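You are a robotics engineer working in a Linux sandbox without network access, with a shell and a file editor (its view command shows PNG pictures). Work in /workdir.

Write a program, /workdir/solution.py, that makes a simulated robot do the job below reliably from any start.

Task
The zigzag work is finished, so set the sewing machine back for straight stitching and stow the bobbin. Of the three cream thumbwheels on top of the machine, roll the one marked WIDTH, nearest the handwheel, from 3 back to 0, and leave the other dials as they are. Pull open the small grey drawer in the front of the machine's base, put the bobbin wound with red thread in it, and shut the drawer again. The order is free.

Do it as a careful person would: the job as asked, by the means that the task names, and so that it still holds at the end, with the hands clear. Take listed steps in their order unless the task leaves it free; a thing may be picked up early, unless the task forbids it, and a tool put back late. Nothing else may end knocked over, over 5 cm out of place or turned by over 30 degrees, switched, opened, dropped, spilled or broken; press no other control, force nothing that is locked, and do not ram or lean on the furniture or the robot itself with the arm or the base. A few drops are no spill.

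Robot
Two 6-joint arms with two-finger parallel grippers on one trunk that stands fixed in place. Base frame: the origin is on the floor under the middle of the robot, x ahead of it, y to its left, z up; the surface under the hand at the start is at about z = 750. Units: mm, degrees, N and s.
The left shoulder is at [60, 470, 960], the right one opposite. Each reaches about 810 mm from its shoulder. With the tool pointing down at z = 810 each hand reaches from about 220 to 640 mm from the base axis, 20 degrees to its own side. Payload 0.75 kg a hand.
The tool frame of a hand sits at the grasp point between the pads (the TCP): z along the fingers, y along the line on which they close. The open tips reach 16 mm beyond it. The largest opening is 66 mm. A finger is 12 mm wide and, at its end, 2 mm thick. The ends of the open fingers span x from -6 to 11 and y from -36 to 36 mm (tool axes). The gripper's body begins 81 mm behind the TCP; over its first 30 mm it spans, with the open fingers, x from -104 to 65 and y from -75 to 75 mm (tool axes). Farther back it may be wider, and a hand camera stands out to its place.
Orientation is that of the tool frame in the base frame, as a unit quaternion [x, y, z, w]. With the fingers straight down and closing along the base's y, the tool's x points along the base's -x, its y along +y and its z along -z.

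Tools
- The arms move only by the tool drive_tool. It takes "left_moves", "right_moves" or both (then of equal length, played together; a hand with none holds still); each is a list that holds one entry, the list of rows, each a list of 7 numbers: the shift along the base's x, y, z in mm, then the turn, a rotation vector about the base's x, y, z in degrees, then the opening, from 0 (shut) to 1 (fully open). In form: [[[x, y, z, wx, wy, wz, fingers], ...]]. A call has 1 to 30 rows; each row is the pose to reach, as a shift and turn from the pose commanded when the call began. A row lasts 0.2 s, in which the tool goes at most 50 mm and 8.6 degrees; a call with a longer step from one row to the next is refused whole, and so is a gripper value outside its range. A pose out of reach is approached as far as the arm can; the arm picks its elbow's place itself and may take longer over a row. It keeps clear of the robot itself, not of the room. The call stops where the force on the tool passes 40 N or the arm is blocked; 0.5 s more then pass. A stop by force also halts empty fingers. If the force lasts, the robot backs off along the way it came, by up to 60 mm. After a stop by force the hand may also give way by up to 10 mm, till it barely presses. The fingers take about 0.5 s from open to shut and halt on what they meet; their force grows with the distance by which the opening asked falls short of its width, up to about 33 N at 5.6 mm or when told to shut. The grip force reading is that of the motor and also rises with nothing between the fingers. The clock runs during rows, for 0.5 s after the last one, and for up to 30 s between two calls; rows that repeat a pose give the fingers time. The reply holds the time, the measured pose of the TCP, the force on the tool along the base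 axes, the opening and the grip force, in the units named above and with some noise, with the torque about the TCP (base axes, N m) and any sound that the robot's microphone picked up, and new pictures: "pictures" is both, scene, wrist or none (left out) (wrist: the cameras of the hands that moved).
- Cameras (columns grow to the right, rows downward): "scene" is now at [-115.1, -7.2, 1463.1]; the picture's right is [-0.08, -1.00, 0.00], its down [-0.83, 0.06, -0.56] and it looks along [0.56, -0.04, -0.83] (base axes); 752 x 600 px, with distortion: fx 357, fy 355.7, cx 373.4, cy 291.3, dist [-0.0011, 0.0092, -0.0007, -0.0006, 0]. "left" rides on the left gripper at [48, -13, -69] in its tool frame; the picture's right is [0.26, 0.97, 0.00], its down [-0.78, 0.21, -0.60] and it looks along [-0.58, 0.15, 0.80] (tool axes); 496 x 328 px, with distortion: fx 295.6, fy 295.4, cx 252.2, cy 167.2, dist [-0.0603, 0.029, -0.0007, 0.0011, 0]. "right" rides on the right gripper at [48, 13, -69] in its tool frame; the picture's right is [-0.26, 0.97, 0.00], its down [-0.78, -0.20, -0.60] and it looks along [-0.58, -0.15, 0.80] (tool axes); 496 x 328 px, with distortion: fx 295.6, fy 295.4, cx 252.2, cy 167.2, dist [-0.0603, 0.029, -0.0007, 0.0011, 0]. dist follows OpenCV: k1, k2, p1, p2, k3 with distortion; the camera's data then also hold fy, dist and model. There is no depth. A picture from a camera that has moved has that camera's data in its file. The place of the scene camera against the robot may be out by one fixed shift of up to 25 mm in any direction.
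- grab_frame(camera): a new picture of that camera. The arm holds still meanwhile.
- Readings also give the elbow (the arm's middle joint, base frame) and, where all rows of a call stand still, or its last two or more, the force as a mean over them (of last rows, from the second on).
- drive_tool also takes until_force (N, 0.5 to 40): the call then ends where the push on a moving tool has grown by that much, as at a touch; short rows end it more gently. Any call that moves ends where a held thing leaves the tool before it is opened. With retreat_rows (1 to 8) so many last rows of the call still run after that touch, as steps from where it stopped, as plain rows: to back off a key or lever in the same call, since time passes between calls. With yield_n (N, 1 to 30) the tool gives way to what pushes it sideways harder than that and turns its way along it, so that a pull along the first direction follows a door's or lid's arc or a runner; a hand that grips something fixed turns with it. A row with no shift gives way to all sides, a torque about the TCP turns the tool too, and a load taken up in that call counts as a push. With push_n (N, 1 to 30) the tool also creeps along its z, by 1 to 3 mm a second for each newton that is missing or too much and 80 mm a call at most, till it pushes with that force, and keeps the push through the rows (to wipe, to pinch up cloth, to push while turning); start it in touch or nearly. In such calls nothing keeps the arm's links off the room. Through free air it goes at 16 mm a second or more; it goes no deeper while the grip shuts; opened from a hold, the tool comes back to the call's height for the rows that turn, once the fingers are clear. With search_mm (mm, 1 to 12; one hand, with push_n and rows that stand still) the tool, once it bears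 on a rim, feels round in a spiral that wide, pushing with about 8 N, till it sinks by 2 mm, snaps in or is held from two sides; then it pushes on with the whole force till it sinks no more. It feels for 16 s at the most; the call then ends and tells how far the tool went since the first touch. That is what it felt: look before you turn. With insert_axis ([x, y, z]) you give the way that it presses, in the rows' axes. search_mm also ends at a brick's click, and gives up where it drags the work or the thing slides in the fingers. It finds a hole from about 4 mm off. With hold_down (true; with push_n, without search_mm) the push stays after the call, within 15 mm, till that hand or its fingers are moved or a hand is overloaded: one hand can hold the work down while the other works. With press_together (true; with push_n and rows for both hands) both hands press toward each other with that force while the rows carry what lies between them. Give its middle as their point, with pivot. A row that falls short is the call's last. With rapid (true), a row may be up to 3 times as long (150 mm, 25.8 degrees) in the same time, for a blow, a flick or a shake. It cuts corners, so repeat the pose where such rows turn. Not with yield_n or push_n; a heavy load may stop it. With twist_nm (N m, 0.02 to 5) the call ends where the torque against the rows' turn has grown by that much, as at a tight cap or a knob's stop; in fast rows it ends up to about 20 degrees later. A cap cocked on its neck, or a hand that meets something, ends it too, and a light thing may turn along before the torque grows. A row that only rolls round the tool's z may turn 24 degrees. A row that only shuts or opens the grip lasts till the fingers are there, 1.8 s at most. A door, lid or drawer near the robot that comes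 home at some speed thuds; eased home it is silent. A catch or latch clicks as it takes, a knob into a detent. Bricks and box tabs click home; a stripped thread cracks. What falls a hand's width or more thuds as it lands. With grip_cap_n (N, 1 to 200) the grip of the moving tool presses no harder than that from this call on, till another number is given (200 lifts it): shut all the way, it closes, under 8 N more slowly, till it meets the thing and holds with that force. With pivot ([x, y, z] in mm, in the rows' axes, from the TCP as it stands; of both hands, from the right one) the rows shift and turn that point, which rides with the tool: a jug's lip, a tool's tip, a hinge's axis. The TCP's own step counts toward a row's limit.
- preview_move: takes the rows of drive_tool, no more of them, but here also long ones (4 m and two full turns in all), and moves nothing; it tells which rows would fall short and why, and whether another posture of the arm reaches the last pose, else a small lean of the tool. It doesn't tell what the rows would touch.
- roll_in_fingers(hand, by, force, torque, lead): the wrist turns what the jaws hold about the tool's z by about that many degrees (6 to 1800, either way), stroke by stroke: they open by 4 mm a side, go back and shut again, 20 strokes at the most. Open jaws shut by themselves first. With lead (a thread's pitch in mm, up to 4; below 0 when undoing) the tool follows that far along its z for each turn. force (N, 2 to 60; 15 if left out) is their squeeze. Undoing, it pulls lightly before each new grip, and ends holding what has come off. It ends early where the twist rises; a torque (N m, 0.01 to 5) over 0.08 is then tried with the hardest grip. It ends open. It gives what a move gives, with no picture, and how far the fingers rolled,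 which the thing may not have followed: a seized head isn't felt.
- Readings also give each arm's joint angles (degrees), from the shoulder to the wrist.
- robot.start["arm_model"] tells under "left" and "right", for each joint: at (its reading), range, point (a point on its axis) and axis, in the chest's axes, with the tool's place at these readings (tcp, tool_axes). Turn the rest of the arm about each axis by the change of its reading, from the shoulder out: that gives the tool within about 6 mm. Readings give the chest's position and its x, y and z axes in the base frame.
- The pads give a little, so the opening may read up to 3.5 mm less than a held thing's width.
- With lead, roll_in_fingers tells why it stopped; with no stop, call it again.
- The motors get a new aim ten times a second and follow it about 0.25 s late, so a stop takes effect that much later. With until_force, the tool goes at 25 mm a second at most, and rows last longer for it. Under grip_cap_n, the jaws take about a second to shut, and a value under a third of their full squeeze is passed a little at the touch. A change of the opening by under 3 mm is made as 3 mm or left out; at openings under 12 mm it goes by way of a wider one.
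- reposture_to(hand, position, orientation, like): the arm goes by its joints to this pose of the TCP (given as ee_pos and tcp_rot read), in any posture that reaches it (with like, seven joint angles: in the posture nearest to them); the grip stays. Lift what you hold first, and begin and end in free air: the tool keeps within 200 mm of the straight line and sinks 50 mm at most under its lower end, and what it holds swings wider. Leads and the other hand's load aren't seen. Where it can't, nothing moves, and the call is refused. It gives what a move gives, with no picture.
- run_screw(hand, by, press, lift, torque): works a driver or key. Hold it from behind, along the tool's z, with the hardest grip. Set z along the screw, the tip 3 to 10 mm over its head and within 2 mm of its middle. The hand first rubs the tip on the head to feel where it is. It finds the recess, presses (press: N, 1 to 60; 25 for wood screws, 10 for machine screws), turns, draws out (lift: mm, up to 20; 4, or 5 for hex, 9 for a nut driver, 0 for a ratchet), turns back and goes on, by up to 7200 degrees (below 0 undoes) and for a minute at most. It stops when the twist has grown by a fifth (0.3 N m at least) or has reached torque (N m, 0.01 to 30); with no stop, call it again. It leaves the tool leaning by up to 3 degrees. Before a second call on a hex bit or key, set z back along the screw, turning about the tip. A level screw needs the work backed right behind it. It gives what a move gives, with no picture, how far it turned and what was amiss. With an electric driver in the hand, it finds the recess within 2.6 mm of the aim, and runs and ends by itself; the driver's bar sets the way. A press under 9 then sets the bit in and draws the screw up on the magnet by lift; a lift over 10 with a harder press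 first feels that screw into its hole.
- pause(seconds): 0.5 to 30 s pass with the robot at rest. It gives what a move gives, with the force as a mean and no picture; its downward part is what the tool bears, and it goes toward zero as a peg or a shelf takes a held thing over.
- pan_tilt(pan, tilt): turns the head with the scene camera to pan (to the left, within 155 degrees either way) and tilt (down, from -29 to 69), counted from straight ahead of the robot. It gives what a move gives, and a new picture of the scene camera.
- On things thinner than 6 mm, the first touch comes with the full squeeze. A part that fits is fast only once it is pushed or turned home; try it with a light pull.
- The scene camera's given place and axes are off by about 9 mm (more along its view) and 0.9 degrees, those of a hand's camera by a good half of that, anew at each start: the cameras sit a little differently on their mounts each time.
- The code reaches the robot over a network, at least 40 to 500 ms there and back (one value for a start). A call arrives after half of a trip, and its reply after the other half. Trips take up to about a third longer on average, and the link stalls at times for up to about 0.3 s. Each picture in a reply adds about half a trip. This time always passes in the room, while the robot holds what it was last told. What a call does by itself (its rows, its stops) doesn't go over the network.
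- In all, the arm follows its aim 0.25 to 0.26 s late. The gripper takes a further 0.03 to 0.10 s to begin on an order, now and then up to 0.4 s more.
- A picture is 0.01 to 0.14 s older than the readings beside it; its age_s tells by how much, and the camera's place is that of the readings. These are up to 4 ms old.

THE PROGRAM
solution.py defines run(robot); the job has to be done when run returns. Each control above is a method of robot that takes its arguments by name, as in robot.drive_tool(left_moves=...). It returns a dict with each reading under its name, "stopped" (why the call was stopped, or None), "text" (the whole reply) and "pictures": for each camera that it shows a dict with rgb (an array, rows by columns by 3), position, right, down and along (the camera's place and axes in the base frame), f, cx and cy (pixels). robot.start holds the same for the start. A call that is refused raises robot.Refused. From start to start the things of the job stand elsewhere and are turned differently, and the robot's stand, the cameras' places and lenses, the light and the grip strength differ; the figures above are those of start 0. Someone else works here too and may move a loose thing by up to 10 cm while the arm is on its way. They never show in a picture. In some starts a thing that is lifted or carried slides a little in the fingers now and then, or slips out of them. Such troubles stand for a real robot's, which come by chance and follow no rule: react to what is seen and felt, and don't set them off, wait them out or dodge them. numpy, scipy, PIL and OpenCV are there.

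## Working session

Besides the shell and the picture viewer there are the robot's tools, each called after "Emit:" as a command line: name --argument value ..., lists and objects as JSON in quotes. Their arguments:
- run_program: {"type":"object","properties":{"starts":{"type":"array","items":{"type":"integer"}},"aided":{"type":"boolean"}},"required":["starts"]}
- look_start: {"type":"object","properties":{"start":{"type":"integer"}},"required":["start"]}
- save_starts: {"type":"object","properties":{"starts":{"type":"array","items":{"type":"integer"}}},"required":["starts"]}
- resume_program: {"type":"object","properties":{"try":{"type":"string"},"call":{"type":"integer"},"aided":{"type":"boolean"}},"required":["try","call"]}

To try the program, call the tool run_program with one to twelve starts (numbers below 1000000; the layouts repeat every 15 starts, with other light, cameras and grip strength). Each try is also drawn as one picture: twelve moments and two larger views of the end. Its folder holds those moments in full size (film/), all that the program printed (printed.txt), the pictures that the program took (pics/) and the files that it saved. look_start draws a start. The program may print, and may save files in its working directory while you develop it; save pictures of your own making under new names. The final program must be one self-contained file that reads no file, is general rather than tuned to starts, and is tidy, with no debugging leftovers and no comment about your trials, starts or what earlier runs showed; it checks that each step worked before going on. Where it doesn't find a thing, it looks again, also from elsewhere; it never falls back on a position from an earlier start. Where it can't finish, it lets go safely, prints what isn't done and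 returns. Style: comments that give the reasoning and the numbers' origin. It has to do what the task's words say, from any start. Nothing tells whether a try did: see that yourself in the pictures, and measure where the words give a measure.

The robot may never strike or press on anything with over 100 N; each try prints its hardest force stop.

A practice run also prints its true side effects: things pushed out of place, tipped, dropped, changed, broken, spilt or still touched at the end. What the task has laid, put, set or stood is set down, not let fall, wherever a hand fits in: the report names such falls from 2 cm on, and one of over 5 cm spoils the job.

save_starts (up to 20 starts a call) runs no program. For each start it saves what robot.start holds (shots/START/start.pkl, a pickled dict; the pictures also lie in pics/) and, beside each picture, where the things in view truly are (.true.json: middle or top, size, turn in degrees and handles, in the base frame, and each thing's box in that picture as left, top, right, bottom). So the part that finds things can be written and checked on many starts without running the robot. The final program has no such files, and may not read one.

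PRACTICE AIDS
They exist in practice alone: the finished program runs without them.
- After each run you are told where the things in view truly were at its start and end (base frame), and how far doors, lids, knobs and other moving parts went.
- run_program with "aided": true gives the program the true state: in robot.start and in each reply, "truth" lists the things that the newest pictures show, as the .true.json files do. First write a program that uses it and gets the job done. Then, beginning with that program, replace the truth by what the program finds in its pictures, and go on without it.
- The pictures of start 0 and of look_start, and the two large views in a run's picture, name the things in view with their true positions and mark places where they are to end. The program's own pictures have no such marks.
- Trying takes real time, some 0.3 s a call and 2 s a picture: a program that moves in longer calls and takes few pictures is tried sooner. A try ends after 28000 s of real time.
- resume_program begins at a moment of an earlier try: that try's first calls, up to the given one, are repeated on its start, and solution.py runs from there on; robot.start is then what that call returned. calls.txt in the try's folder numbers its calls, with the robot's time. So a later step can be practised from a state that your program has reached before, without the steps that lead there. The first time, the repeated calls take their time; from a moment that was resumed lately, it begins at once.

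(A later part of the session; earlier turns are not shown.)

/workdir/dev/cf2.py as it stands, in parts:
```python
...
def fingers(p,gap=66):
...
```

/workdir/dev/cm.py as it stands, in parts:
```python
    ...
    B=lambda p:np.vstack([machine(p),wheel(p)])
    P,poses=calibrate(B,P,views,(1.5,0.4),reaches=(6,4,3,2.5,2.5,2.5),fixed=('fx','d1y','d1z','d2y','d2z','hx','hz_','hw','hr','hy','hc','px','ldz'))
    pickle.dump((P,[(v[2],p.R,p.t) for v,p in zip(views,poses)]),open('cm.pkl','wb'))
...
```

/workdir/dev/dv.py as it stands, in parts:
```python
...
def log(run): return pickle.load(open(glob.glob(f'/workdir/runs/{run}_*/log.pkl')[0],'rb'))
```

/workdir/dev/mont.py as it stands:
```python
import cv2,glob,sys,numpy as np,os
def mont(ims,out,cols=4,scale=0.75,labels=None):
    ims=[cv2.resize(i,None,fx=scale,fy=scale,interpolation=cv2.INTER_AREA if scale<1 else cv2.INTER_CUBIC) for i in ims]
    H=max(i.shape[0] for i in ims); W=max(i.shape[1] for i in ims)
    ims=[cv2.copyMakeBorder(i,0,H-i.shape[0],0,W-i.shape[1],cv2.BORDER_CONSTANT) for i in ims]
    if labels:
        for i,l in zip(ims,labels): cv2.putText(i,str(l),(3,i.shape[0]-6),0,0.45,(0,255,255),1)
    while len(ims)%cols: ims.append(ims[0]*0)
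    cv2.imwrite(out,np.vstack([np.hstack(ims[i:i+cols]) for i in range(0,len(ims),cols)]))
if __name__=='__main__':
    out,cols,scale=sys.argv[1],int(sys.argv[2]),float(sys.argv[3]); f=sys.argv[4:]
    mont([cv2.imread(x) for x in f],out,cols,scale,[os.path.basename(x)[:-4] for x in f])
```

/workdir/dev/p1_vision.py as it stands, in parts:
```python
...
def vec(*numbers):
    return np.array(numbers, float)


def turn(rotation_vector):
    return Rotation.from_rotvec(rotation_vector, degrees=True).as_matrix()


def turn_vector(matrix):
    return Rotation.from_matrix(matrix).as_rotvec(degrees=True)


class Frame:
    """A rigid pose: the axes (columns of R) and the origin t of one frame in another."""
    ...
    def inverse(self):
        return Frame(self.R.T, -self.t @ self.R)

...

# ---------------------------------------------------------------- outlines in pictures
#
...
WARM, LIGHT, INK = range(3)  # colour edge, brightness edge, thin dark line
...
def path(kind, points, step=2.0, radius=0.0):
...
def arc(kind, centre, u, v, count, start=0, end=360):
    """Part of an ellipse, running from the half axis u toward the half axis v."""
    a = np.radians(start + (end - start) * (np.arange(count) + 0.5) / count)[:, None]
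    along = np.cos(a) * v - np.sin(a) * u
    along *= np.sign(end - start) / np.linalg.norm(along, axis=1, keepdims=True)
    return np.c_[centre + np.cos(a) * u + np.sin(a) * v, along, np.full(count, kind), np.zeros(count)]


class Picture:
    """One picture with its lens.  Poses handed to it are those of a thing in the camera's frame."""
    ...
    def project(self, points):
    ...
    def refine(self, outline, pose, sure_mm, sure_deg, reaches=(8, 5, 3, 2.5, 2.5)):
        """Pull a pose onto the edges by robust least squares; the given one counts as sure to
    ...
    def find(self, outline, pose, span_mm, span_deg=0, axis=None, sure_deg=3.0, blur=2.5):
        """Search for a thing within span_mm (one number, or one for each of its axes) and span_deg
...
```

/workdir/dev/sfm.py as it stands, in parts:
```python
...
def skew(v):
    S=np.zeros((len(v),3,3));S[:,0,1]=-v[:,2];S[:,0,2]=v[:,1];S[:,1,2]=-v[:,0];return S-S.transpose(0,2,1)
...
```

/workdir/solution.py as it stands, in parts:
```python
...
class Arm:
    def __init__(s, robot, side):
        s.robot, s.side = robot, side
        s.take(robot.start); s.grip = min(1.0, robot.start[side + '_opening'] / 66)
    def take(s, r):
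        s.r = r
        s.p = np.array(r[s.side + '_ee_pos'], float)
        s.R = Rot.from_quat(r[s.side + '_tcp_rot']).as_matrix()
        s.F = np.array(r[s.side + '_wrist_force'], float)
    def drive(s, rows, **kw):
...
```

View /workdir/v/a.png

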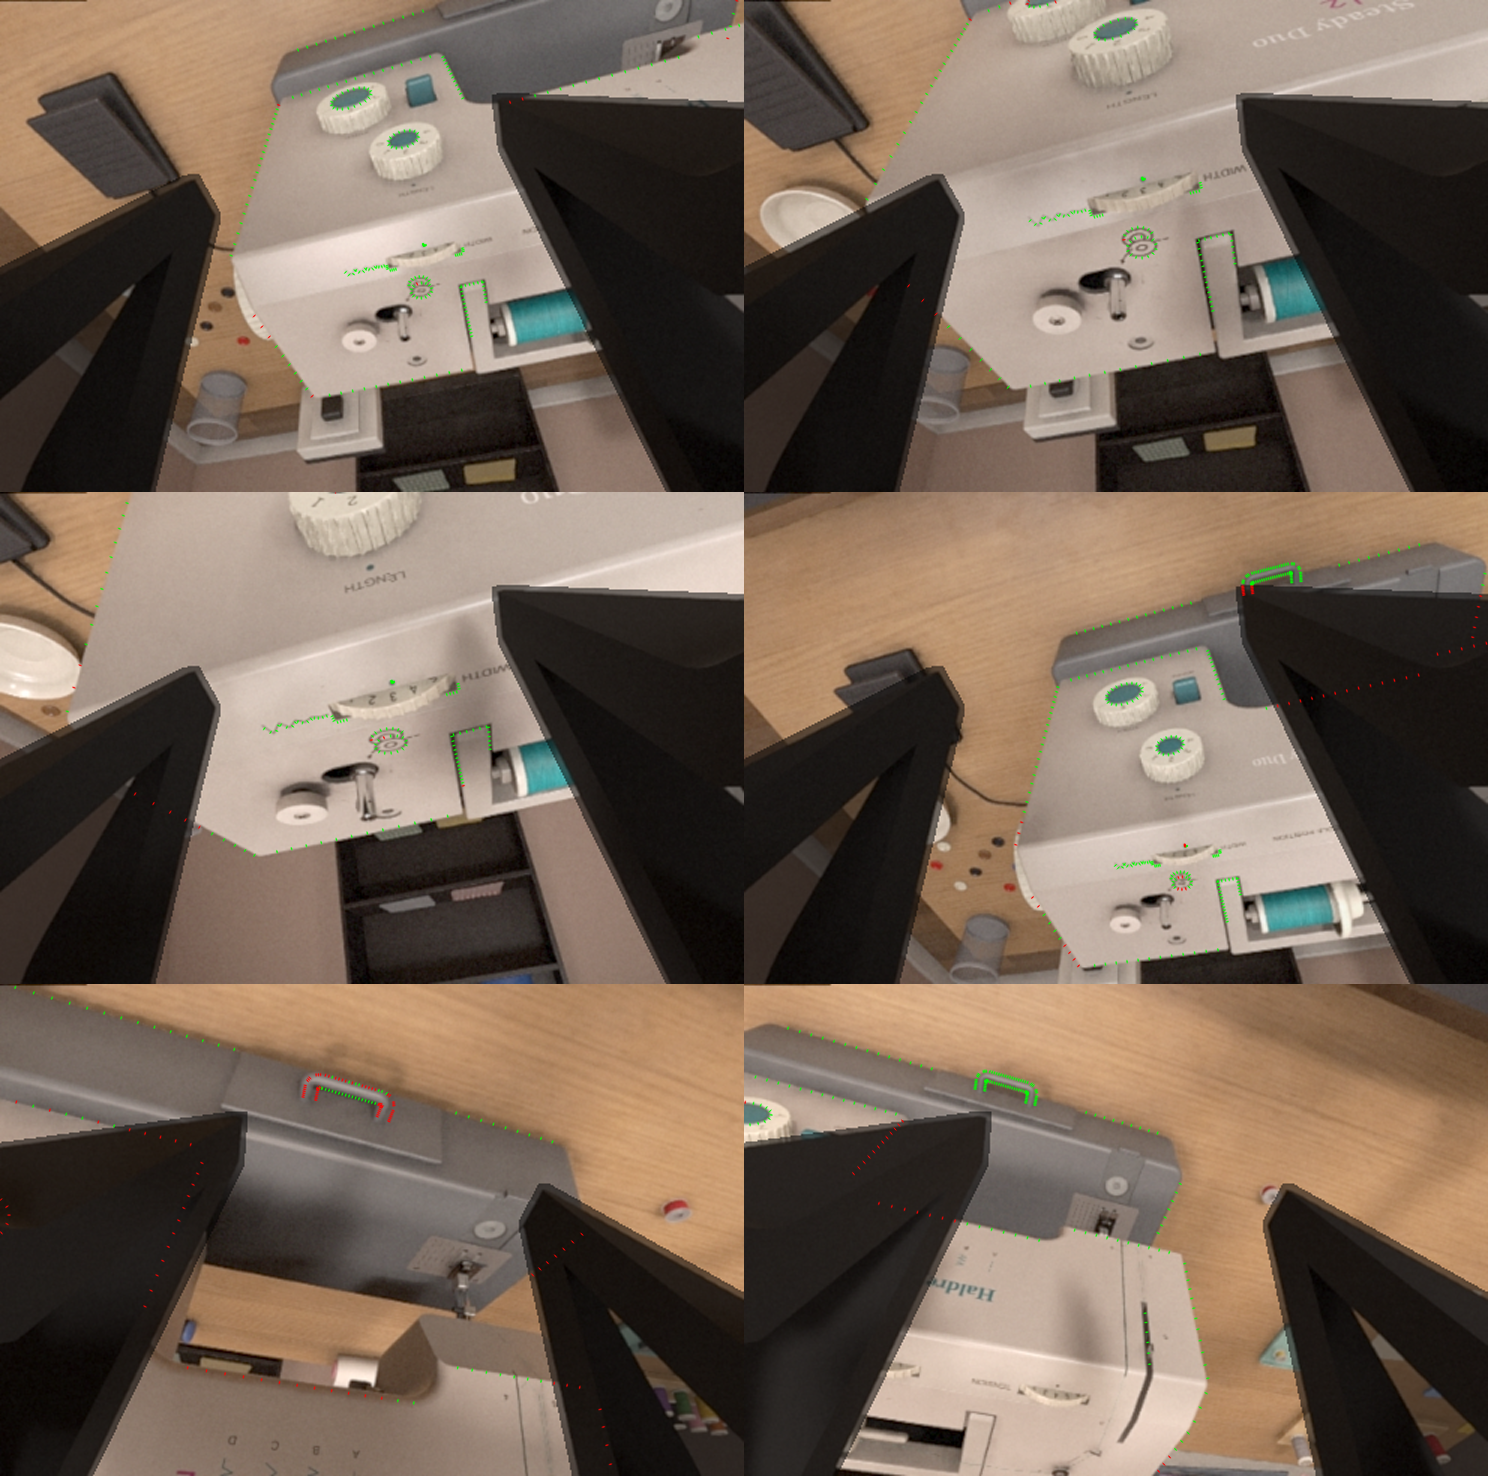

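```bash
cd /workdir/dev && cat > p2_model.py <<'EOF'


# ---------------------------------------------------------------- what the things look like
#
# The machine's frame has its origin on the table under the middle of the base, x toward the
# machine's back, y toward the needle end and z up.  All sizes are in mm and were measured on
# the machine by triangulation from close pictures.

X, Y, Z = np.eye(3)
TABLE_Z = 750.0


def lid(x, y):
    """A point on the machine's top, which slopes down to the front from x = -34 on."""
    return x, y, min(296.3, 296.3 + 0.4 * (x + 34.2))


MACHINE = np.vstack([
    arc(WARM, vec(-76.5, -90, 234), 7.9 * Z, -7.9 * Y, 16),  # teal middle of the length dial
    arc(WARM, vec(-76.5, -121, 154), 13.7 * Z, -13.7 * Y, 20),  # and of the stitch selector
    path(LIGHT, [(-62, 180, 173.5), (-62, 100, 173.5)], 8),  # cream body against the grey bed
    path(LIGHT, [(-62, 85, 194), (-62, -25, 194)], 8),
    path(LIGHT, [(-62, -45.9, 175), (-62, -45.9, 80)], 8),
    path(LIGHT, [(-62, -52, 71.8), (-62, -185, 71.8)], 8),
    path(WARM, [(-80, -180, 4.8), (-80, -45, 4.8)], 9),  # grey base against the wood
    path(WARM, [(-80, 95, 4.8), (-80, 180, 4.8)], 9),
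    path(WARM, [(-70, 196.6, 68.8), (0, 196.6, 68.8)], 9),
    path(WARM, [(-62, 185.5, 180), (-62, 185.5, 286), lid(-34, 185.5), lid(63, 185.5)], 9),  # ends
    path(WARM, [lid(63, -191.2), lid(-34, -191.2)], 9),
    path(WARM, [(-62, -191.2, 286), (-62, -191.2, 80)], 9),
    path(LIGHT, [lid(63.6, -185), lid(63.6, -85)], 8),  # back edge of the top
    path(INK, [(-62, 151.3, 238), (-62, 151.3, 283)], 8)])  # slot of the take-up lever

WHEEL_MARKS = np.vstack([  # what is printed and cut round the WIDTH wheel
    path(INK, [lid(-46.7, -92), lid(-46.1, -92)], 0.2),  # index dot
    path(INK, [lid(-46.4, -91.7), lid(-46.4, -92.3)], 0.2),
    path(LIGHT, [lid(-41.3, -73.7), lid(-38.8, -73.7), lid(-38.8, -77.7)], 1),  # corners of the slot
    path(LIGHT, [lid(-38.8, -107.8), lid(-38.8, -111.8), lid(-41.3, -111.8)], 1),
    path(INK, [lid(-41.8 + side, -113 - 2.65 * k)  # zigzag sign
               for k, side in enumerate((0, 0.2, -0.5, 0.6, -0.9, 1.1, -1.5, 1.6, -1.9))], 1.5),
    arc(INK, vec(*lid(-20.1, -98.9)), 4.9 * X, -4.9 * Y, 14),  # bobbin sign
    arc(INK, vec(*lid(-25, -98.9)), 4.9 * X, -4.9 * Y, 8, 90, 270),
    path(INK, [lid(2, -65.7), lid(-17.6, -65.7), lid(-17.6, -79), lid(30, -79)], 3)])  # carrying handle

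# The drawer's handle is a U of 6 mm rod; its frame has the machine's axes and lies in the
# middle of the bar.
HANDLE_SHUT = vec(-102, 25, 39)
HANDLE_AXIS = [(15, -22.5, 0), (5, -22.5, 0), (1.5, -21, 0), (0, -17.5, 0),
               (0, 17.5, 0), (1.5, 21, 0), (5, 22.5, 0), (15, 22.5, 0)]
HANDLE = np.vstack([path(WARM, HANDLE_AXIS, 1.5, 3), path(WARM, HANDLE_AXIS[::-1], 1.5, 3)])

TIP = vec(4.3, 0, 16)  # middle of the fingers' end edges, in the tool's frame
FULL_GAP = 66.0


def finger_corners(gap, side):
    """The last 30 mm of a finger as its own camera sees it, in the tool's frame."""
    corners = np.array([(15.3, 14.1, -14), (9.1, 1.5, 16), (9.3, 0, 16), (-0.6, 0, 15.8), (-11.2, 2.7, -14)])
    return (corners + gap / 2 * Y) * vec(1, side, 1)


OPEN_FINGERS = np.vstack([path(LIGHT, finger_corners(FULL_GAP, -1)),
                          path(LIGHT, finger_corners(FULL_GAP, 1)[::-1])])
EOF
cat > p3_hand.py <<'EOF'


# ---------------------------------------------------------------- the hands


class Trouble(Exception):
    """A step can't be done; the text says why."""


def attitude(yaw=0.0, tilt=0.0, roll=0.0):
    """Tool axes: fingers down, swung by tilt toward the heading yaw.  With no roll the camera is
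    on the side away from that heading and looks along it."""
    return turn(yaw * Z) @ turn(-tilt * Y) @ np.diag([-1.0, 1.0, -1.0]) @ turn(roll * Z)


class Hand:
    """One arm.  Positions are those of its readings, which are some mm off, so each hand keeps
    its own idea of where a thing is, found with its own camera against its own fingers."""

    def __init__(self, robot, side):
        self.robot, self.side = robot, side
        self.skew = np.eye(3)  # true attitude = skew @ read attitude
        self.take(robot.start)
        self.grip = 1.0
        self.mount = self.pose.inverse() @ Picture(robot.start["pictures"][side]).camera

    def take(self, reply):
        self.reply = reply
        self.read_axes = Rotation.from_quat(reply[self.side + "_tcp_rot"]).as_matrix()
        self.gap = reply[self.side + "_opening"]
        self.force = vec(*reply[self.side + "_wrist_force"])

    @property
    def pose(self):
        return Frame(self.skew @ self.read_axes, self.reply[self.side + "_ee_pos"])

    @property
    def tip(self):
        return self.pose(TIP)

    def drive(self, rows, **options):
        moves = {self.side + "_moves": [[[float(number) for number in row] for row in rows]]}
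        self.take(self.robot.drive_tool(**moves, **options))
        self.grip = rows[-1][6]
        return self.reply["stopped"]

    def shift(self, by, turn_by=(0, 0, 0), step=25.0, rest=1, **options):
        """Move the command in a straight line by rows of at most step mm and 7 degrees."""
        by, turn_by = vec(*by), vec(*turn_by)
        count = max(1, math.ceil(np.linalg.norm(by) / step), math.ceil(np.linalg.norm(turn_by) / 7))
        calls = math.ceil(count / 27)
        count = math.ceil(count / calls)
        for _ in range(calls):
            rows = [[*(by * k / count / calls), *(turn_by * k / count / calls), self.grip]
                    for k in range(1, count + 1)]
            stopped = self.drive(rows + rows[-1:] * rest, **options)
            if stopped:
                return stopped
        return None

    def set_grip(self, opening, **options):
        self.drive([[0, 0, 0, 0, 0, 0, opening]] * 3, **options)

    def reach(self, tip, axes, within=6.0, step=25.0, tries=6):
        """Bring the fingertips to a point.  Friction leaves the soft arm up to 20 mm short of its
        command, so what is still missing is added until the readings agree."""
        for k in range(tries):
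            turn_by = turn_vector(self.skew.T @ axes @ self.read_axes.T)
            if np.linalg.norm(tip - self.tip) < within and np.linalg.norm(turn_by) < 3:
                return True
            stopped = self.shift(tip - axes @ TIP - self.pose.t, turn_by, step)
            print('   reach', self.side[0], k, (tip - self.tip).round(1), turn_vector(axes @ self.pose.R.T).round(1), self.force, stopped or '')
        return False

    def picture(self):
        self.take(self.robot.grab_frame(camera=self.side))
        return Picture(self.reply["pictures"][self.side])

    def calibrate(self, picture):
        """The camera sits up to 16 mm off its stated place: find it from the open fingers."""
        stated = Frame(self.read_axes, self.pose.t).inverse() @ picture.camera
        tool, agree, _ = picture.find(OPEN_FINGERS, stated.inverse(), 20, sure_deg=0.6)
        print('   calibrate', self.side, agree, tool.inverse().t)
        if agree > 0.8:
            self.mount = tool.inverse()
        return agree > 0.8

    def hide_fingers(self, picture):
        for side in (-1, 1):
            corners = picture.project(self.mount.inverse()(finger_corners(self.gap, side)))
            corners[[0, -1]] += 20 * (corners[[0, -1]] - corners[[1, -2]])
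            cv2.fillPoly(picture.free, [np.rint(corners).astype(np.int32)], 0)
        picture.free = cv2.erode(picture.free, np.ones((7, 7)))
        return picture

    def in_camera(self, frame):
        return (self.pose @ self.mount).inverse() @ frame

    def adopt(self, frame, seen):
        """Take over a thing's pose as seen by the camera.  The thing stands upright at a known
        heading, so a different attitude is the hand's error; a different place is the thing's."""
        tool = (self.mount @ seen).inverse()
        self.skew = frame.R @ tool.R @ self.read_axes.T
        return Frame(frame.R, self.pose.t - frame.R @ tool.t)
EOF
cat > logwrap.py <<'EOF'


import pickle
np.set_printoptions(precision=1, suppress=True, linewidth=200)
class Log:
    def __init__(s, robot):
        s.r = robot; s.start = robot.start; s.Refused = robot.Refused; s.items = [('start', {}, robot.start)]
    def __getattr__(s, name):
        f = getattr(s.r, name)
        def g(**kw):
            out = f(**kw); s.items.append((name, kw, out)); return out
        return g
    def save(s):
        pickle.dump(s.items, open('log.pkl', 'wb'))
def truth(r, name):
    for t in r.get('truth') or []:
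        if t['name'] == name: return t
    return {}
def run(robot):
    robot = Log(robot)
    try: main(robot)
    finally: robot.save()
EOF
cat > e3.py <<'EOF'
def main(robot):
    h = Hand(robot, 'right')
    M = Frame(np.eye(3), vec(*truth(robot.start, 'accessory drawer')['handles'][0]) - HANDLE_SHUT + [15, -20, 10])
    h.reach(M((-130, -95, 370)), attitude(0, 12), 10)
    pic = h.picture(); h.calibrate(pic); h.hide_fingers(pic)
    seen, q, s = pic.find(MACHINE, h.in_camera(M), 50, 6, blur=3.5); M = h.adopt(M, seen); print('far', q, s, M.t, turn_vector(h.skew))
    ALL = np.vstack([MACHINE, WHEEL_MARKS]); A = attitude(0, 22)
    def look(tag):
        nonlocal M
        pic = h.hide_fingers(h.picture())
        seen, v, a = pic.refine(ALL, h.in_camera(M), 4, 1); M = h.adopt(M, seen)
        print(tag, 'q', a.sum(), v.sum(), 'M', M.t, 'skew', turn_vector(h.skew), 'tip', M.inverse()(h.tip), 'read', M.inverse()(h.pose.t), 'F', h.force, 'ANGLE', truth(h.reply, 'stitch width dial').get('now'))
    P = vec(-41.5, -102, 297)
    h.reach(M(P - 35 * A[:, 2]), A, 5); look('35')
    h.set_grip(0); look('shut')
    h.reach(M(P - 18 * A[:, 2]), A, 2); look('18')
    h.reach(M(P - 6 * A[:, 2]), A, 1.5); look('6')
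    for k in range(4):
        h.shift(M.R @ (4 * A[:, 2]), step=2); look('down')
    for k in range(8):
        h.shift(4 * Y, step=2); look('stroke')
    h.shift(-45 * A[:, 2], step=8); look('up')
    h.shift(-20 * A[:, 2] - 12 * Y, step=8); look('up')
EOF
cat p1_vision.py p2_model.py p3_hand.py logwrap.py e3.py > ../solution.py
```

```text
(no output)
```

Emit:
run_program --starts '[0]' --aided true

```text
start 0: the program crashed; ended at 5 s after 2 calls; force stops 0; side effects: none; picture: runs/006_start0/film.png
truly, at the start (base frame, mm): stitch width dial middle [409.0, -93.0, 1020.0], turned to 43.8 degrees (shut 0.0, open 88.0); accessory drawer middle [416.0, 25.0, 778.0], slid to 0.0 (shut 0.0, open 95.0); bobbin middle [399.0, 322.0, 756.0], turned 144.0 degrees; handwheel middle [454.0, -203.0, 987.0], turned to -0.0 degrees (shut 0.0, open 360.0); sewing pedal middle [399.0, -400.0, 787.0], turned to -0.0 degrees (shut 0.0, open 12.0); winder spindle middle [444.0, -112.0, 1054.0], turned to 0.0 degrees (shut 0.0, open 360.0); thread tension dial middle [408.0, 105.0, 1020.0], turned to 41.1 degrees (shut 0.0, open 110.0); foot control middle [400.0, -400.0, 763.0], turned -90.0 degrees; stitch length dial middle [381.0, -90.0, 984.0], turned to 100.0 degrees (shut 0.0, open 200.0); power switch middle [435.0, -196.0, 855.0], slid to -0.0 (shut 0.0, open 9.0); stitch selector dial middle [381.0, -121.0, 904.0], turned to 60.0 degrees (shut 0.0, open 180.0); felt pen middle [239.0, 650.0, 756.0], turned -90.0 degrees
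truly, at the end (base frame, mm): stitch width dial middle [409.0, -93.0, 1020.0], turned to 43.8 degrees (shut 0.0, open 88.0); accessory drawer middle [416.0, 25.0, 778.0], slid to 0.0 (shut 0.0, open 95.0); bobbin middle [399.0, 322.0, 756.0], turned 144.0 degrees; winder spindle middle [444.0, -112.0, 1054.0], turned to 0.0 degrees (shut 0.0, open 360.0); bobbin winder middle [444.0, -112.0, 1045.0], slid to 0.0 (shut 0.0, open 7.0); stitch length dial middle [381.0, -90.0, 984.0], turned to 100.0 degrees (shut 0.0, open 200.0); thread spool middle [478.0, -34.0, 1041.0], turned -180.0 degrees; needle position dial middle [408.0, 18.0, 1020.0], turned to 24.0 degrees (shut 0.0, open 48.0); spool pin middle [478.0, -23.0, 1042.0], turned to -0.0 degrees (shut 0.0, open 80.0); spool cap middle [478.0, -2.0, 1042.0], turned -91.0 degrees; handwheel middle [454.0, -203.0, 987.0], turned to -0.0 degrees (shut 0.0, open 360.0); carrying handle middle [491.0, 8.0, 1040.0], turned to -0.0 degrees (shut 0.0, open 90.0); reverse lever middle [382.0, -73.0, 910.0], slid to -0.0 (shut 0.0, open 20.0); stitch selector dial middle [381.0, -121.0, 904.0], turned to 60.0 degrees (shut 0.0, open 180.0); thread tension dial middle [408.0, 105.0, 1020.0], turned to 41.1 degrees (shut 0.0, open 110.0); sewing machine middle [450.0, 0.0, 902.0], turned -90.0 degrees
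truly, parts that move: stitch width dial turns from 0 (shut) to 88 (open) degrees: 43.8 at the start, 43.8 to 43.8 on the way, 43.8 at the end; accessory drawer slides from 0 (shut) to 95 (open) mm: 0 at the start, 0 to 0 on the way, 0 at the end; handwheel turns from 0 (shut) to 360 (open) degrees: -0 at the start, -0 to -0 on the way, -0 at the end; sewing pedal turns from 0 (shut) to 12 (open) degrees: -0 at the start, -0 to -0 on the way, -0 at the end; winder spindle turns from 0 (shut) to 360 (open) degrees: 0 at the start, 0 to 0 on the way, 0 at the end; thread tension dial turns from 0 (shut) to 110 (open) degrees: 41.1 at the start, 41.1 to 41.1 on the way, 41.1 at the end; stitch length dial turns from 0 (shut) to 200 (open) degrees: 100 at the start, 100 to 100 on the way, 100 at the end; power switch slides from 0 (shut) to 9 (open) mm: -0 at the start, -0 to -0 on the way, -0 at the end
   reach r 0 [-0.3  0.7  1.7] [ 0.6 -0.1 -0.2] [-10.3 -17.5 -13.6] 
Traceback (most recent call last):
  File "solution.py", line 387, in run
    try: main(robot)
         ~~~~^^^^^^^
  File "solution.py", line 393, in main
    pic = h.picture(); h.calibrate(pic); h.hide_fingers(pic)
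  File "solution.py", line 338, in picture
    self.take(self.robot.grab_frame(camera=self.side))
    ~~~~~~~~~^^^^^^^^^^^^^^^^^^^^^^^^^^^^^^^^^^^^^^^^^
  File "solution.py", line 291, in take
    self.read_axes = Rotation.from_quat(reply[self.side + "_tcp_rot"]).as_matrix()
                                        ~~~~~^^^^^^^^^^^^^^^^^^^^^^^^
KeyError: 'right_tcp_rot'
```

```bash
cd /workdir/dev && python3 - <<'EOF'
s=open('p3_hand.py').read()
s=s.replace("        self.take(self.robot.grab_frame(camera=self.side))\n","        self.drive([[0, 0, 0, 0, 0, 0, self.grip]], pictures=\"wrist\")\n")
open('p3_hand.py','w').write(s)
EOF
cat p1_vision.py p2_model.py p3_hand.py logwrap.py e3.py > ../solution.py
```

```text
(no output)
```

Emit:
run_program --starts '[0]' --aided true

```text
start 0: the program ran to its end; ended at 56 s after 39 calls; force stops 0; side effects: none; picture: runs/007_start0/film.png
truly, at the start (base frame, mm): stitch width dial middle [409.0, -93.0, 1020.0], turned to 43.8 degrees (shut 0.0, open 88.0); accessory drawer middle [416.0, 25.0, 778.0], slid to 0.0 (shut 0.0, open 95.0); bobbin middle [399.0, 322.0, 756.0], turned 144.0 degrees; handwheel middle [454.0, -203.0, 987.0], turned to -0.0 degrees (shut 0.0, open 360.0); sewing pedal middle [399.0, -400.0, 787.0], turned to -0.0 degrees (shut 0.0, open 12.0); winder spindle middle [444.0, -112.0, 1054.0], turned to 0.0 degrees (shut 0.0, open 360.0); thread tension dial middle [408.0, 105.0, 1020.0], turned to 41.1 degrees (shut 0.0, open 110.0); foot control middle [400.0, -400.0, 763.0], turned -90.0 degrees; stitch length dial middle [381.0, -90.0, 984.0], turned to 100.0 degrees (shut 0.0, open 200.0); power switch middle [435.0, -196.0, 855.0], slid to -0.0 (shut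 0.0, open 9.0); stitch selector dial middle [381.0, -121.0, 904.0], turned to 60.0 degrees (shut 0.0, open 180.0); felt pen middle [239.0, 650.0, 756.0], turned -90.0 degrees
truly, at the end (base frame, mm): stitch width dial middle [409.0, -92.0, 1020.0], turned to -0.0 degrees (shut 0.0, open 88.0); accessory drawer middle [416.0, 25.0, 778.0], slid to 0.0 (shut 0.0, open 95.0); bobbin middle [399.0, 322.0, 756.0], turned 144.0 degrees; winder spindle middle [444.0, -112.0, 1054.0], turned to -0.0 degrees (shut 0.0, open 360.0); thread spool middle [478.0, -34.0, 1041.0], turned -180.0 degrees; stitch length dial middle [381.0, -90.0, 984.0], turned to 100.0 degrees (shut 0.0, open 200.0); spool pin middle [478.0, -23.0, 1042.0], turned to -0.0 degrees (shut 0.0, open 80.0); needle position dial middle [408.0, 18.0, 1020.0], turned to 24.0 degrees (shut 0.0, open 48.0); spool cap middle [478.0, -2.0, 1042.0], turned -123.0 degrees; carrying handle middle [491.0, 8.0, 1040.0], turned to -0.0 degrees (shut 0.0, open 90.0); handwheel middle [455.0, -203.0, 987.0], turned to 0.0 degrees (shut 0.0, open 360.0); reverse lever middle [382.0, -73.0, 910.0], slid to -0.0 (shut 0.0, open 20.0); stitch selector dial middle [381.0, -121.0, 904.0], turned to 60.0 degrees (shut 0.0, open 180.0); thread tension dial middle [408.0, 105.0, 1020.0], turned to 41.1 degrees (shut 0.0, open 110.0); sewing machine middle [450.0, 0.0, 902.0], turned -90.0 degrees; presser foot middle [450.0, 141.0, 855.0], slid to 8.0 (shut 0.0, open 9.0)
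truly, parts that move: stitch width dial turns from 0 (shut) to 88 (open) degrees: 43.8 at the start, -0 to 43.8 on the way, -0 at the end; accessory drawer slides from 0 (shut) to 95 (open) mm: 0 at the start, 0 to 0 on the way, 0 at the end; handwheel turns from 0 (shut) to 360 (open) degrees: -0 at the start, -0 to -0 on the way, 0 at the end; sewing pedal turns from 0 (shut) to 12 (open) degrees: -0 at the start, -0 to -0 on the way, -0 at the end; winder spindle turns from 0 (shut) to 360 (open) degrees: 0 at the start, 0 to 0 on the way, -0 at the end; thread tension dial turns from 0 (shut) to 110 (open) degrees: 41.1 at the start, 41.1 to 41.1 on the way, 41.1 at the end; stitch length dial turns from 0 (shut) to 200 (open) degrees: 100 at the start, 100 to 100 on the way, 100 at the end; power switch slides from 0 (shut) to 9 (open) mm: -0 at the start, -0 to -0 on the way, -0 at the end
325.2] read [ -59.2 -101.7  341.7] F [0.5 2.4 5.8] ANGLE 43.8
   reach r 0 [ 0.5 -0.2 -2.9] [-0.4  0.4  0.3] [-0.2  2.5  6.4] 
   reach r 1 [-1.2  0.6  0.4] [-0.   0.  -0.1] [-1.   0.7  4.6] 
18 q 59 61 M [453.1   0.  748.3] skew [ 1.6  0.7 -0.9] tip [ -46.5 -102.6  312.9] read [ -48.6 -102.5  329.3] F [-2.2 -1.3  2.4] ANGLE 43.8
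   reach r 0 [ 0.3 -0.5 -1.1] [ 0.3 -0.1 -0.1] [0.8 2.4 6.5] 
6 q 43 45 M [453.4   0.2 748.4] skew [ 1.7  0.4 -1. ] tip [ -44.2 -101.7  303.2] read [ -46.3 -101.6  319.6] F [-1.   1.   5.8] ANGLE 43.8
down q 38 42 M [453.4   0.  748.1] skew [ 1.9  0.5 -1.1] tip [ -41.9 -101.5  299.1] read [ -44.  -101.5  315.6] F [-0.2  1.2  6.1] ANGLE 43.8
down q 38 42 M [453.7   0.2 748. ] skew [ 1.8  0.5 -1.1] tip [ -41.8 -101.4  299. ] read [ -43.9 -101.4  315.5] F [ 3.4  8.  16.7] ANGLE 43.6
down q 37 42 M [453.6   0.3 748. ] skew [ 2.   0.6 -1. ] tip [ -41.8 -100.7  299.3] read [ -43.9 -100.9  315.7] F [-0.2  5.6 19.7] ANGLE 41.9
down q 39 41 M [453.8   0.1 747.9] skew [ 2.   0.5 -1. ] tip [ -41.9 -100.3  299.5] read [ -44.1 -100.5  315.9] F [-1.   5.6 20.3] ANGLE 41.3
stroke q 36 39 M [453.7   0.6 748.1] skew [ 2.3  0.7 -0.7] tip [-41.6 -97.7 299.8] read [-43.8 -98.2 316.2] F [-13.3 -13.1   7.9] ANGLE 35.4
stroke q 41 41 M [453.4   0.  747.6] skew [ 2.   0.6 -0.9] tip [-41.7 -91.  300.6] read [-44.  -91.5 317.1] F [-12.7 -11.3   5.6] ANGLE 22.3
stroke q 40 43 M [453.8  -0.3 747.9] skew [ 1.8  0.4 -1. ] tip [-41.7 -85.7 300. ] read [-44.1 -86.2 316.4] F [-10.9 -10.    6.5] ANGLE 11.7
stroke q 35 37 M [453.1  -0.1 748.1] skew [ 1.9  0.4 -1.1] tip [-41.4 -80.5 298.2] read [-43.7 -81.  314.6] F [-10.3  -8.    4.2] ANGLE -0.0
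stroke q 35 37 M [453.1   0.  748.1] skew [ 1.9  0.3 -1.2] tip [-41.2 -80.5 298.1] read [-43.4 -80.8 314.5] F [-14.1 -15.5   4.5] ANGLE -0.0
stroke q 32 35 M [452.8   0.4 748.5] skew [ 1.9  0.3 -1. ] tip [-40.3 -77.8 296.4] read [-42.5 -78.  312.8] F [-12.  -12.9   4.7] ANGLE -0.0
stroke q 32 34 M [452.8   0.4 748.8] skew [ 1.9  0.3 -0.9] tip [-39.5 -74.6 294.6] read [-41.7 -74.8 311. ] F [-13.7 -17.1   2.1] ANGLE -0.0
stroke q 32 35 M [453.    0.5 748.6] skew [ 2.   0.3 -0.9] tip [-38.8 -72.6 295. ] read [-41.  -72.8 311.4] F [-15.3 -19.8   2.1] ANGLE -0.0
up q 51 50 M [453.1  -0.8 748.3] skew [ 1.5  0.4 -0.9] tip [-53.3 -69.7 324.9] read [-55.2 -69.6 341.3] F [-11.2 -18.1 -11.2] ANGLE -0.0
up q 50 50 M [452.8  -0.8 748.4] skew [ 1.5  0.4 -0.8] tip [-57.6 -76.1 327.2] read [-59.3 -75.6 343.7] F [ 6.7 11.6  0.4] ANGLE -0.0
```

```bash
cd /workdir/runs; d=$(ls -d * | tail -1); echo $d; cat $d/printed.txt
```

```text
007_start0
   reach r 0 [-0.2  0.7  0.7] [ 0.7 -0.1 -0. ] [-10.3 -17.6 -13.6] 
   calibrate right 0.9615384615384616 [ 42.7  17.9 -70.5]
far 0.9864864864864865 0.37185929648241206 [454.2  -0.2 745.5] [ 1.7  0.9 -0.1]
   reach r 0 [ 4.3 -0.6 -0.7] [-0.1  0.1 -0.3] [-1.4  0.2  5. ] 
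35 q 105 111 M [453.5  -0.  748. ] skew [ 1.9  1.  -0.5] tip [ -58.1 -101.6  327.2] read [ -60.1 -101.7  343.7] F [-0.3 -0.1  2.5] ANGLE 43.8
shut q 66 66 M [453.5   0.1 748.1] skew [ 1.8  0.9 -0.7] tip [ -57.2 -101.7  325.2] read [ -59.2 -101.7  341.7] F [0.5 2.4 5.8] ANGLE 43.8
   reach r 0 [ 0.5 -0.2 -2.9] [-0.4  0.4  0.3] [-0.2  2.5  6.4] 
   reach r 1 [-1.2  0.6  0.4] [-0.   0.  -0.1] [-1.   0.7  4.6] 
18 q 59 61 M [453.1   0.  748.3] skew [ 1.6  0.7 -0.9] tip [ -46.5 -102.6  312.9] read [ -48.6 -102.5  329.3] F [-2.2 -1.3  2.4] ANGLE 43.8
   reach r 0 [ 0.3 -0.5 -1.1] [ 0.3 -0.1 -0.1] [0.8 2.4 6.5] 
6 q 43 45 M [453.4   0.2 748.4] skew [ 1.7  0.4 -1. ] tip [ -44.2 -101.7  303.2] read [ -46.3 -101.6  319.6] F [-1.   1.   5.8] ANGLE 43.8
down q 38 42 M [453.4   0.  748.1] skew [ 1.9  0.5 -1.1] tip [ -41.9 -101.5  299.1] read [ -44.  -101.5  315.6] F [-0.2  1.2  6.1] ANGLE 43.8
down q 38 42 M [453.7   0.2 748. ] skew [ 1.8  0.5 -1.1] tip [ -41.8 -101.4  299. ] read [ -43.9 -101.4  315.5] F [ 3.4  8.  16.7] ANGLE 43.6
down q 37 42 M [453.6   0.3 748. ] skew [ 2.   0.6 -1. ] tip [ -41.8 -100.7  299.3] read [ -43.9 -100.9  315.7] F [-0.2  5.6 19.7] ANGLE 41.9
down q 39 41 M [453.8   0.1 747.9] skew [ 2.   0.5 -1. ] tip [ -41.9 -100.3  299.5] read [ -44.1 -100.5  315.9] F [-1.   5.6 20.3] ANGLE 41.3
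stroke q 36 39 M [453.7   0.6 748.1] skew [ 2.3  0.7 -0.7] tip [-41.6 -97.7 299.8] read [-43.8 -98.2 316.2] F [-13.3 -13.1   7.9] ANGLE 35.4
stroke q 41 41 M [453.4   0.  747.6] skew [ 2.   0.6 -0.9] tip [-41.7 -91.  300.6] read [-44.  -91.5 317.1] F [-12.7 -11.3   5.6] ANGLE 22.3
stroke q 40 43 M [453.8  -0.3 747.9] skew [ 1.8  0.4 -1. ] tip [-41.7 -85.7 300. ] read [-44.1 -86.2 316.4] F [-10.9 -10.    6.5] ANGLE 11.7
stroke q 35 37 M [453.1  -0.1 748.1] skew [ 1.9  0.4 -1.1] tip [-41.4 -80.5 298.2] read [-43.7 -81.  314.6] F [-10.3  -8.    4.2] ANGLE -0.0
stroke q 35 37 M [453.1   0.  748.1] skew [ 1.9  0.3 -1.2] tip [-41.2 -80.5 298.1] read [-43.4 -80.8 314.5] F [-14.1 -15.5   4.5] ANGLE -0.0
stroke q 32 35 M [452.8   0.4 748.5] skew [ 1.9  0.3 -1. ] tip [-40.3 -77.8 296.4] read [-42.5 -78.  312.8] F [-12.  -12.9   4.7] ANGLE -0.0
stroke q 32 34 M [452.8   0.4 748.8] skew [ 1.9  0.3 -0.9] tip [-39.5 -74.6 294.6] read [-41.7 -74.8 311. ] F [-13.7 -17.1   2.1] ANGLE -0.0
stroke q 32 35 M [453.    0.5 748.6] skew [ 2.   0.3 -0.9] tip [-38.8 -72.6 295. ] read [-41.  -72.8 311.4] F [-15.3 -19.8   2.1] ANGLE -0.0
up q 51 50 M [453.1  -0.8 748.3] skew [ 1.5  0.4 -0.9] tip [-53.3 -69.7 324.9] read [-55.2 -69.6 341.3] F [-11.2 -18.1 -11.2] ANGLE -0.0
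up q 50 50 M [452.8  -0.8 748.4] skew [ 1.5  0.4 -0.8] tip [-57.6 -76.1 327.2] read [-59.3 -75.6 343.7] F [ 6.7 11.6  0.4] ANGLE -0.0
```

```bash
cd /workdir/dev && cat > w1.py <<'EOF'
from dv import *
exec(open('p2_model.py').read()); exec(open('p3_hand.py').read())
L=log('007')
class R: start=L[0][2]
h=Hand(R,'right'); M=Frame(np.eye(3),(453.5,0,748)); h.skew=turn([1.8,.7,-.8]); ALL=np.vstack([MACHINE,WHEEL_MARKS]); ims=[];lab=[]; first=True
for n,kw,r in L[1:]:
    if 'right' not in r.get('pictures',{}): continue
    h.take(r); pic=Picture(r['pictures']['right'])
    if first: h.calibrate(pic); first=False; continue
    h.hide_fingers(pic); seen,v,a=pic.refine(ALL,h.in_camera(M),4,1); M=h.adopt(M,seen)
    T={t['name']:t for t in r['truth']}
    A,Rr=np.meshgrid(np.radians(np.arange(-40,40.1,.25)),np.arange(31,19,-.1))
    P=np.stack([0*A-44.4,-92.8-Rr*np.sin(A),270+Rr*np.cos(A)],-1); uv=pic.project(seen(P)).astype(np.float32)
    ims.append(cv2.remap(pic.rgb[...,::-1],uv,None,cv2.INTER_CUBIC).clip(0,255).astype(np.uint8)); lab.append(T['stitch width dial']['now']); print(T.get('spool cap',{}).get('yaw'),T.get('spool cap',{}).get('tilt'),end='; ')
mont(ims,'../v/a.png',4,1.1,lab)
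EOF
python3 w1.py
```

```text
   calibrate right 0.9615384615384616 [ 42.7  17.9 -70.5]
-91.0 90; -91.0 90; -91.0 90; -91.0 90; -91.0 90; -96.0 90; -83.0 90; -76.0 90; -74.0 90; -72.0 90; -72.0 90; -77.0 90; -82.0 90; -88.0 90; -85.0 90; -121.0 90; -123.0 90; -123.0 90; 
```

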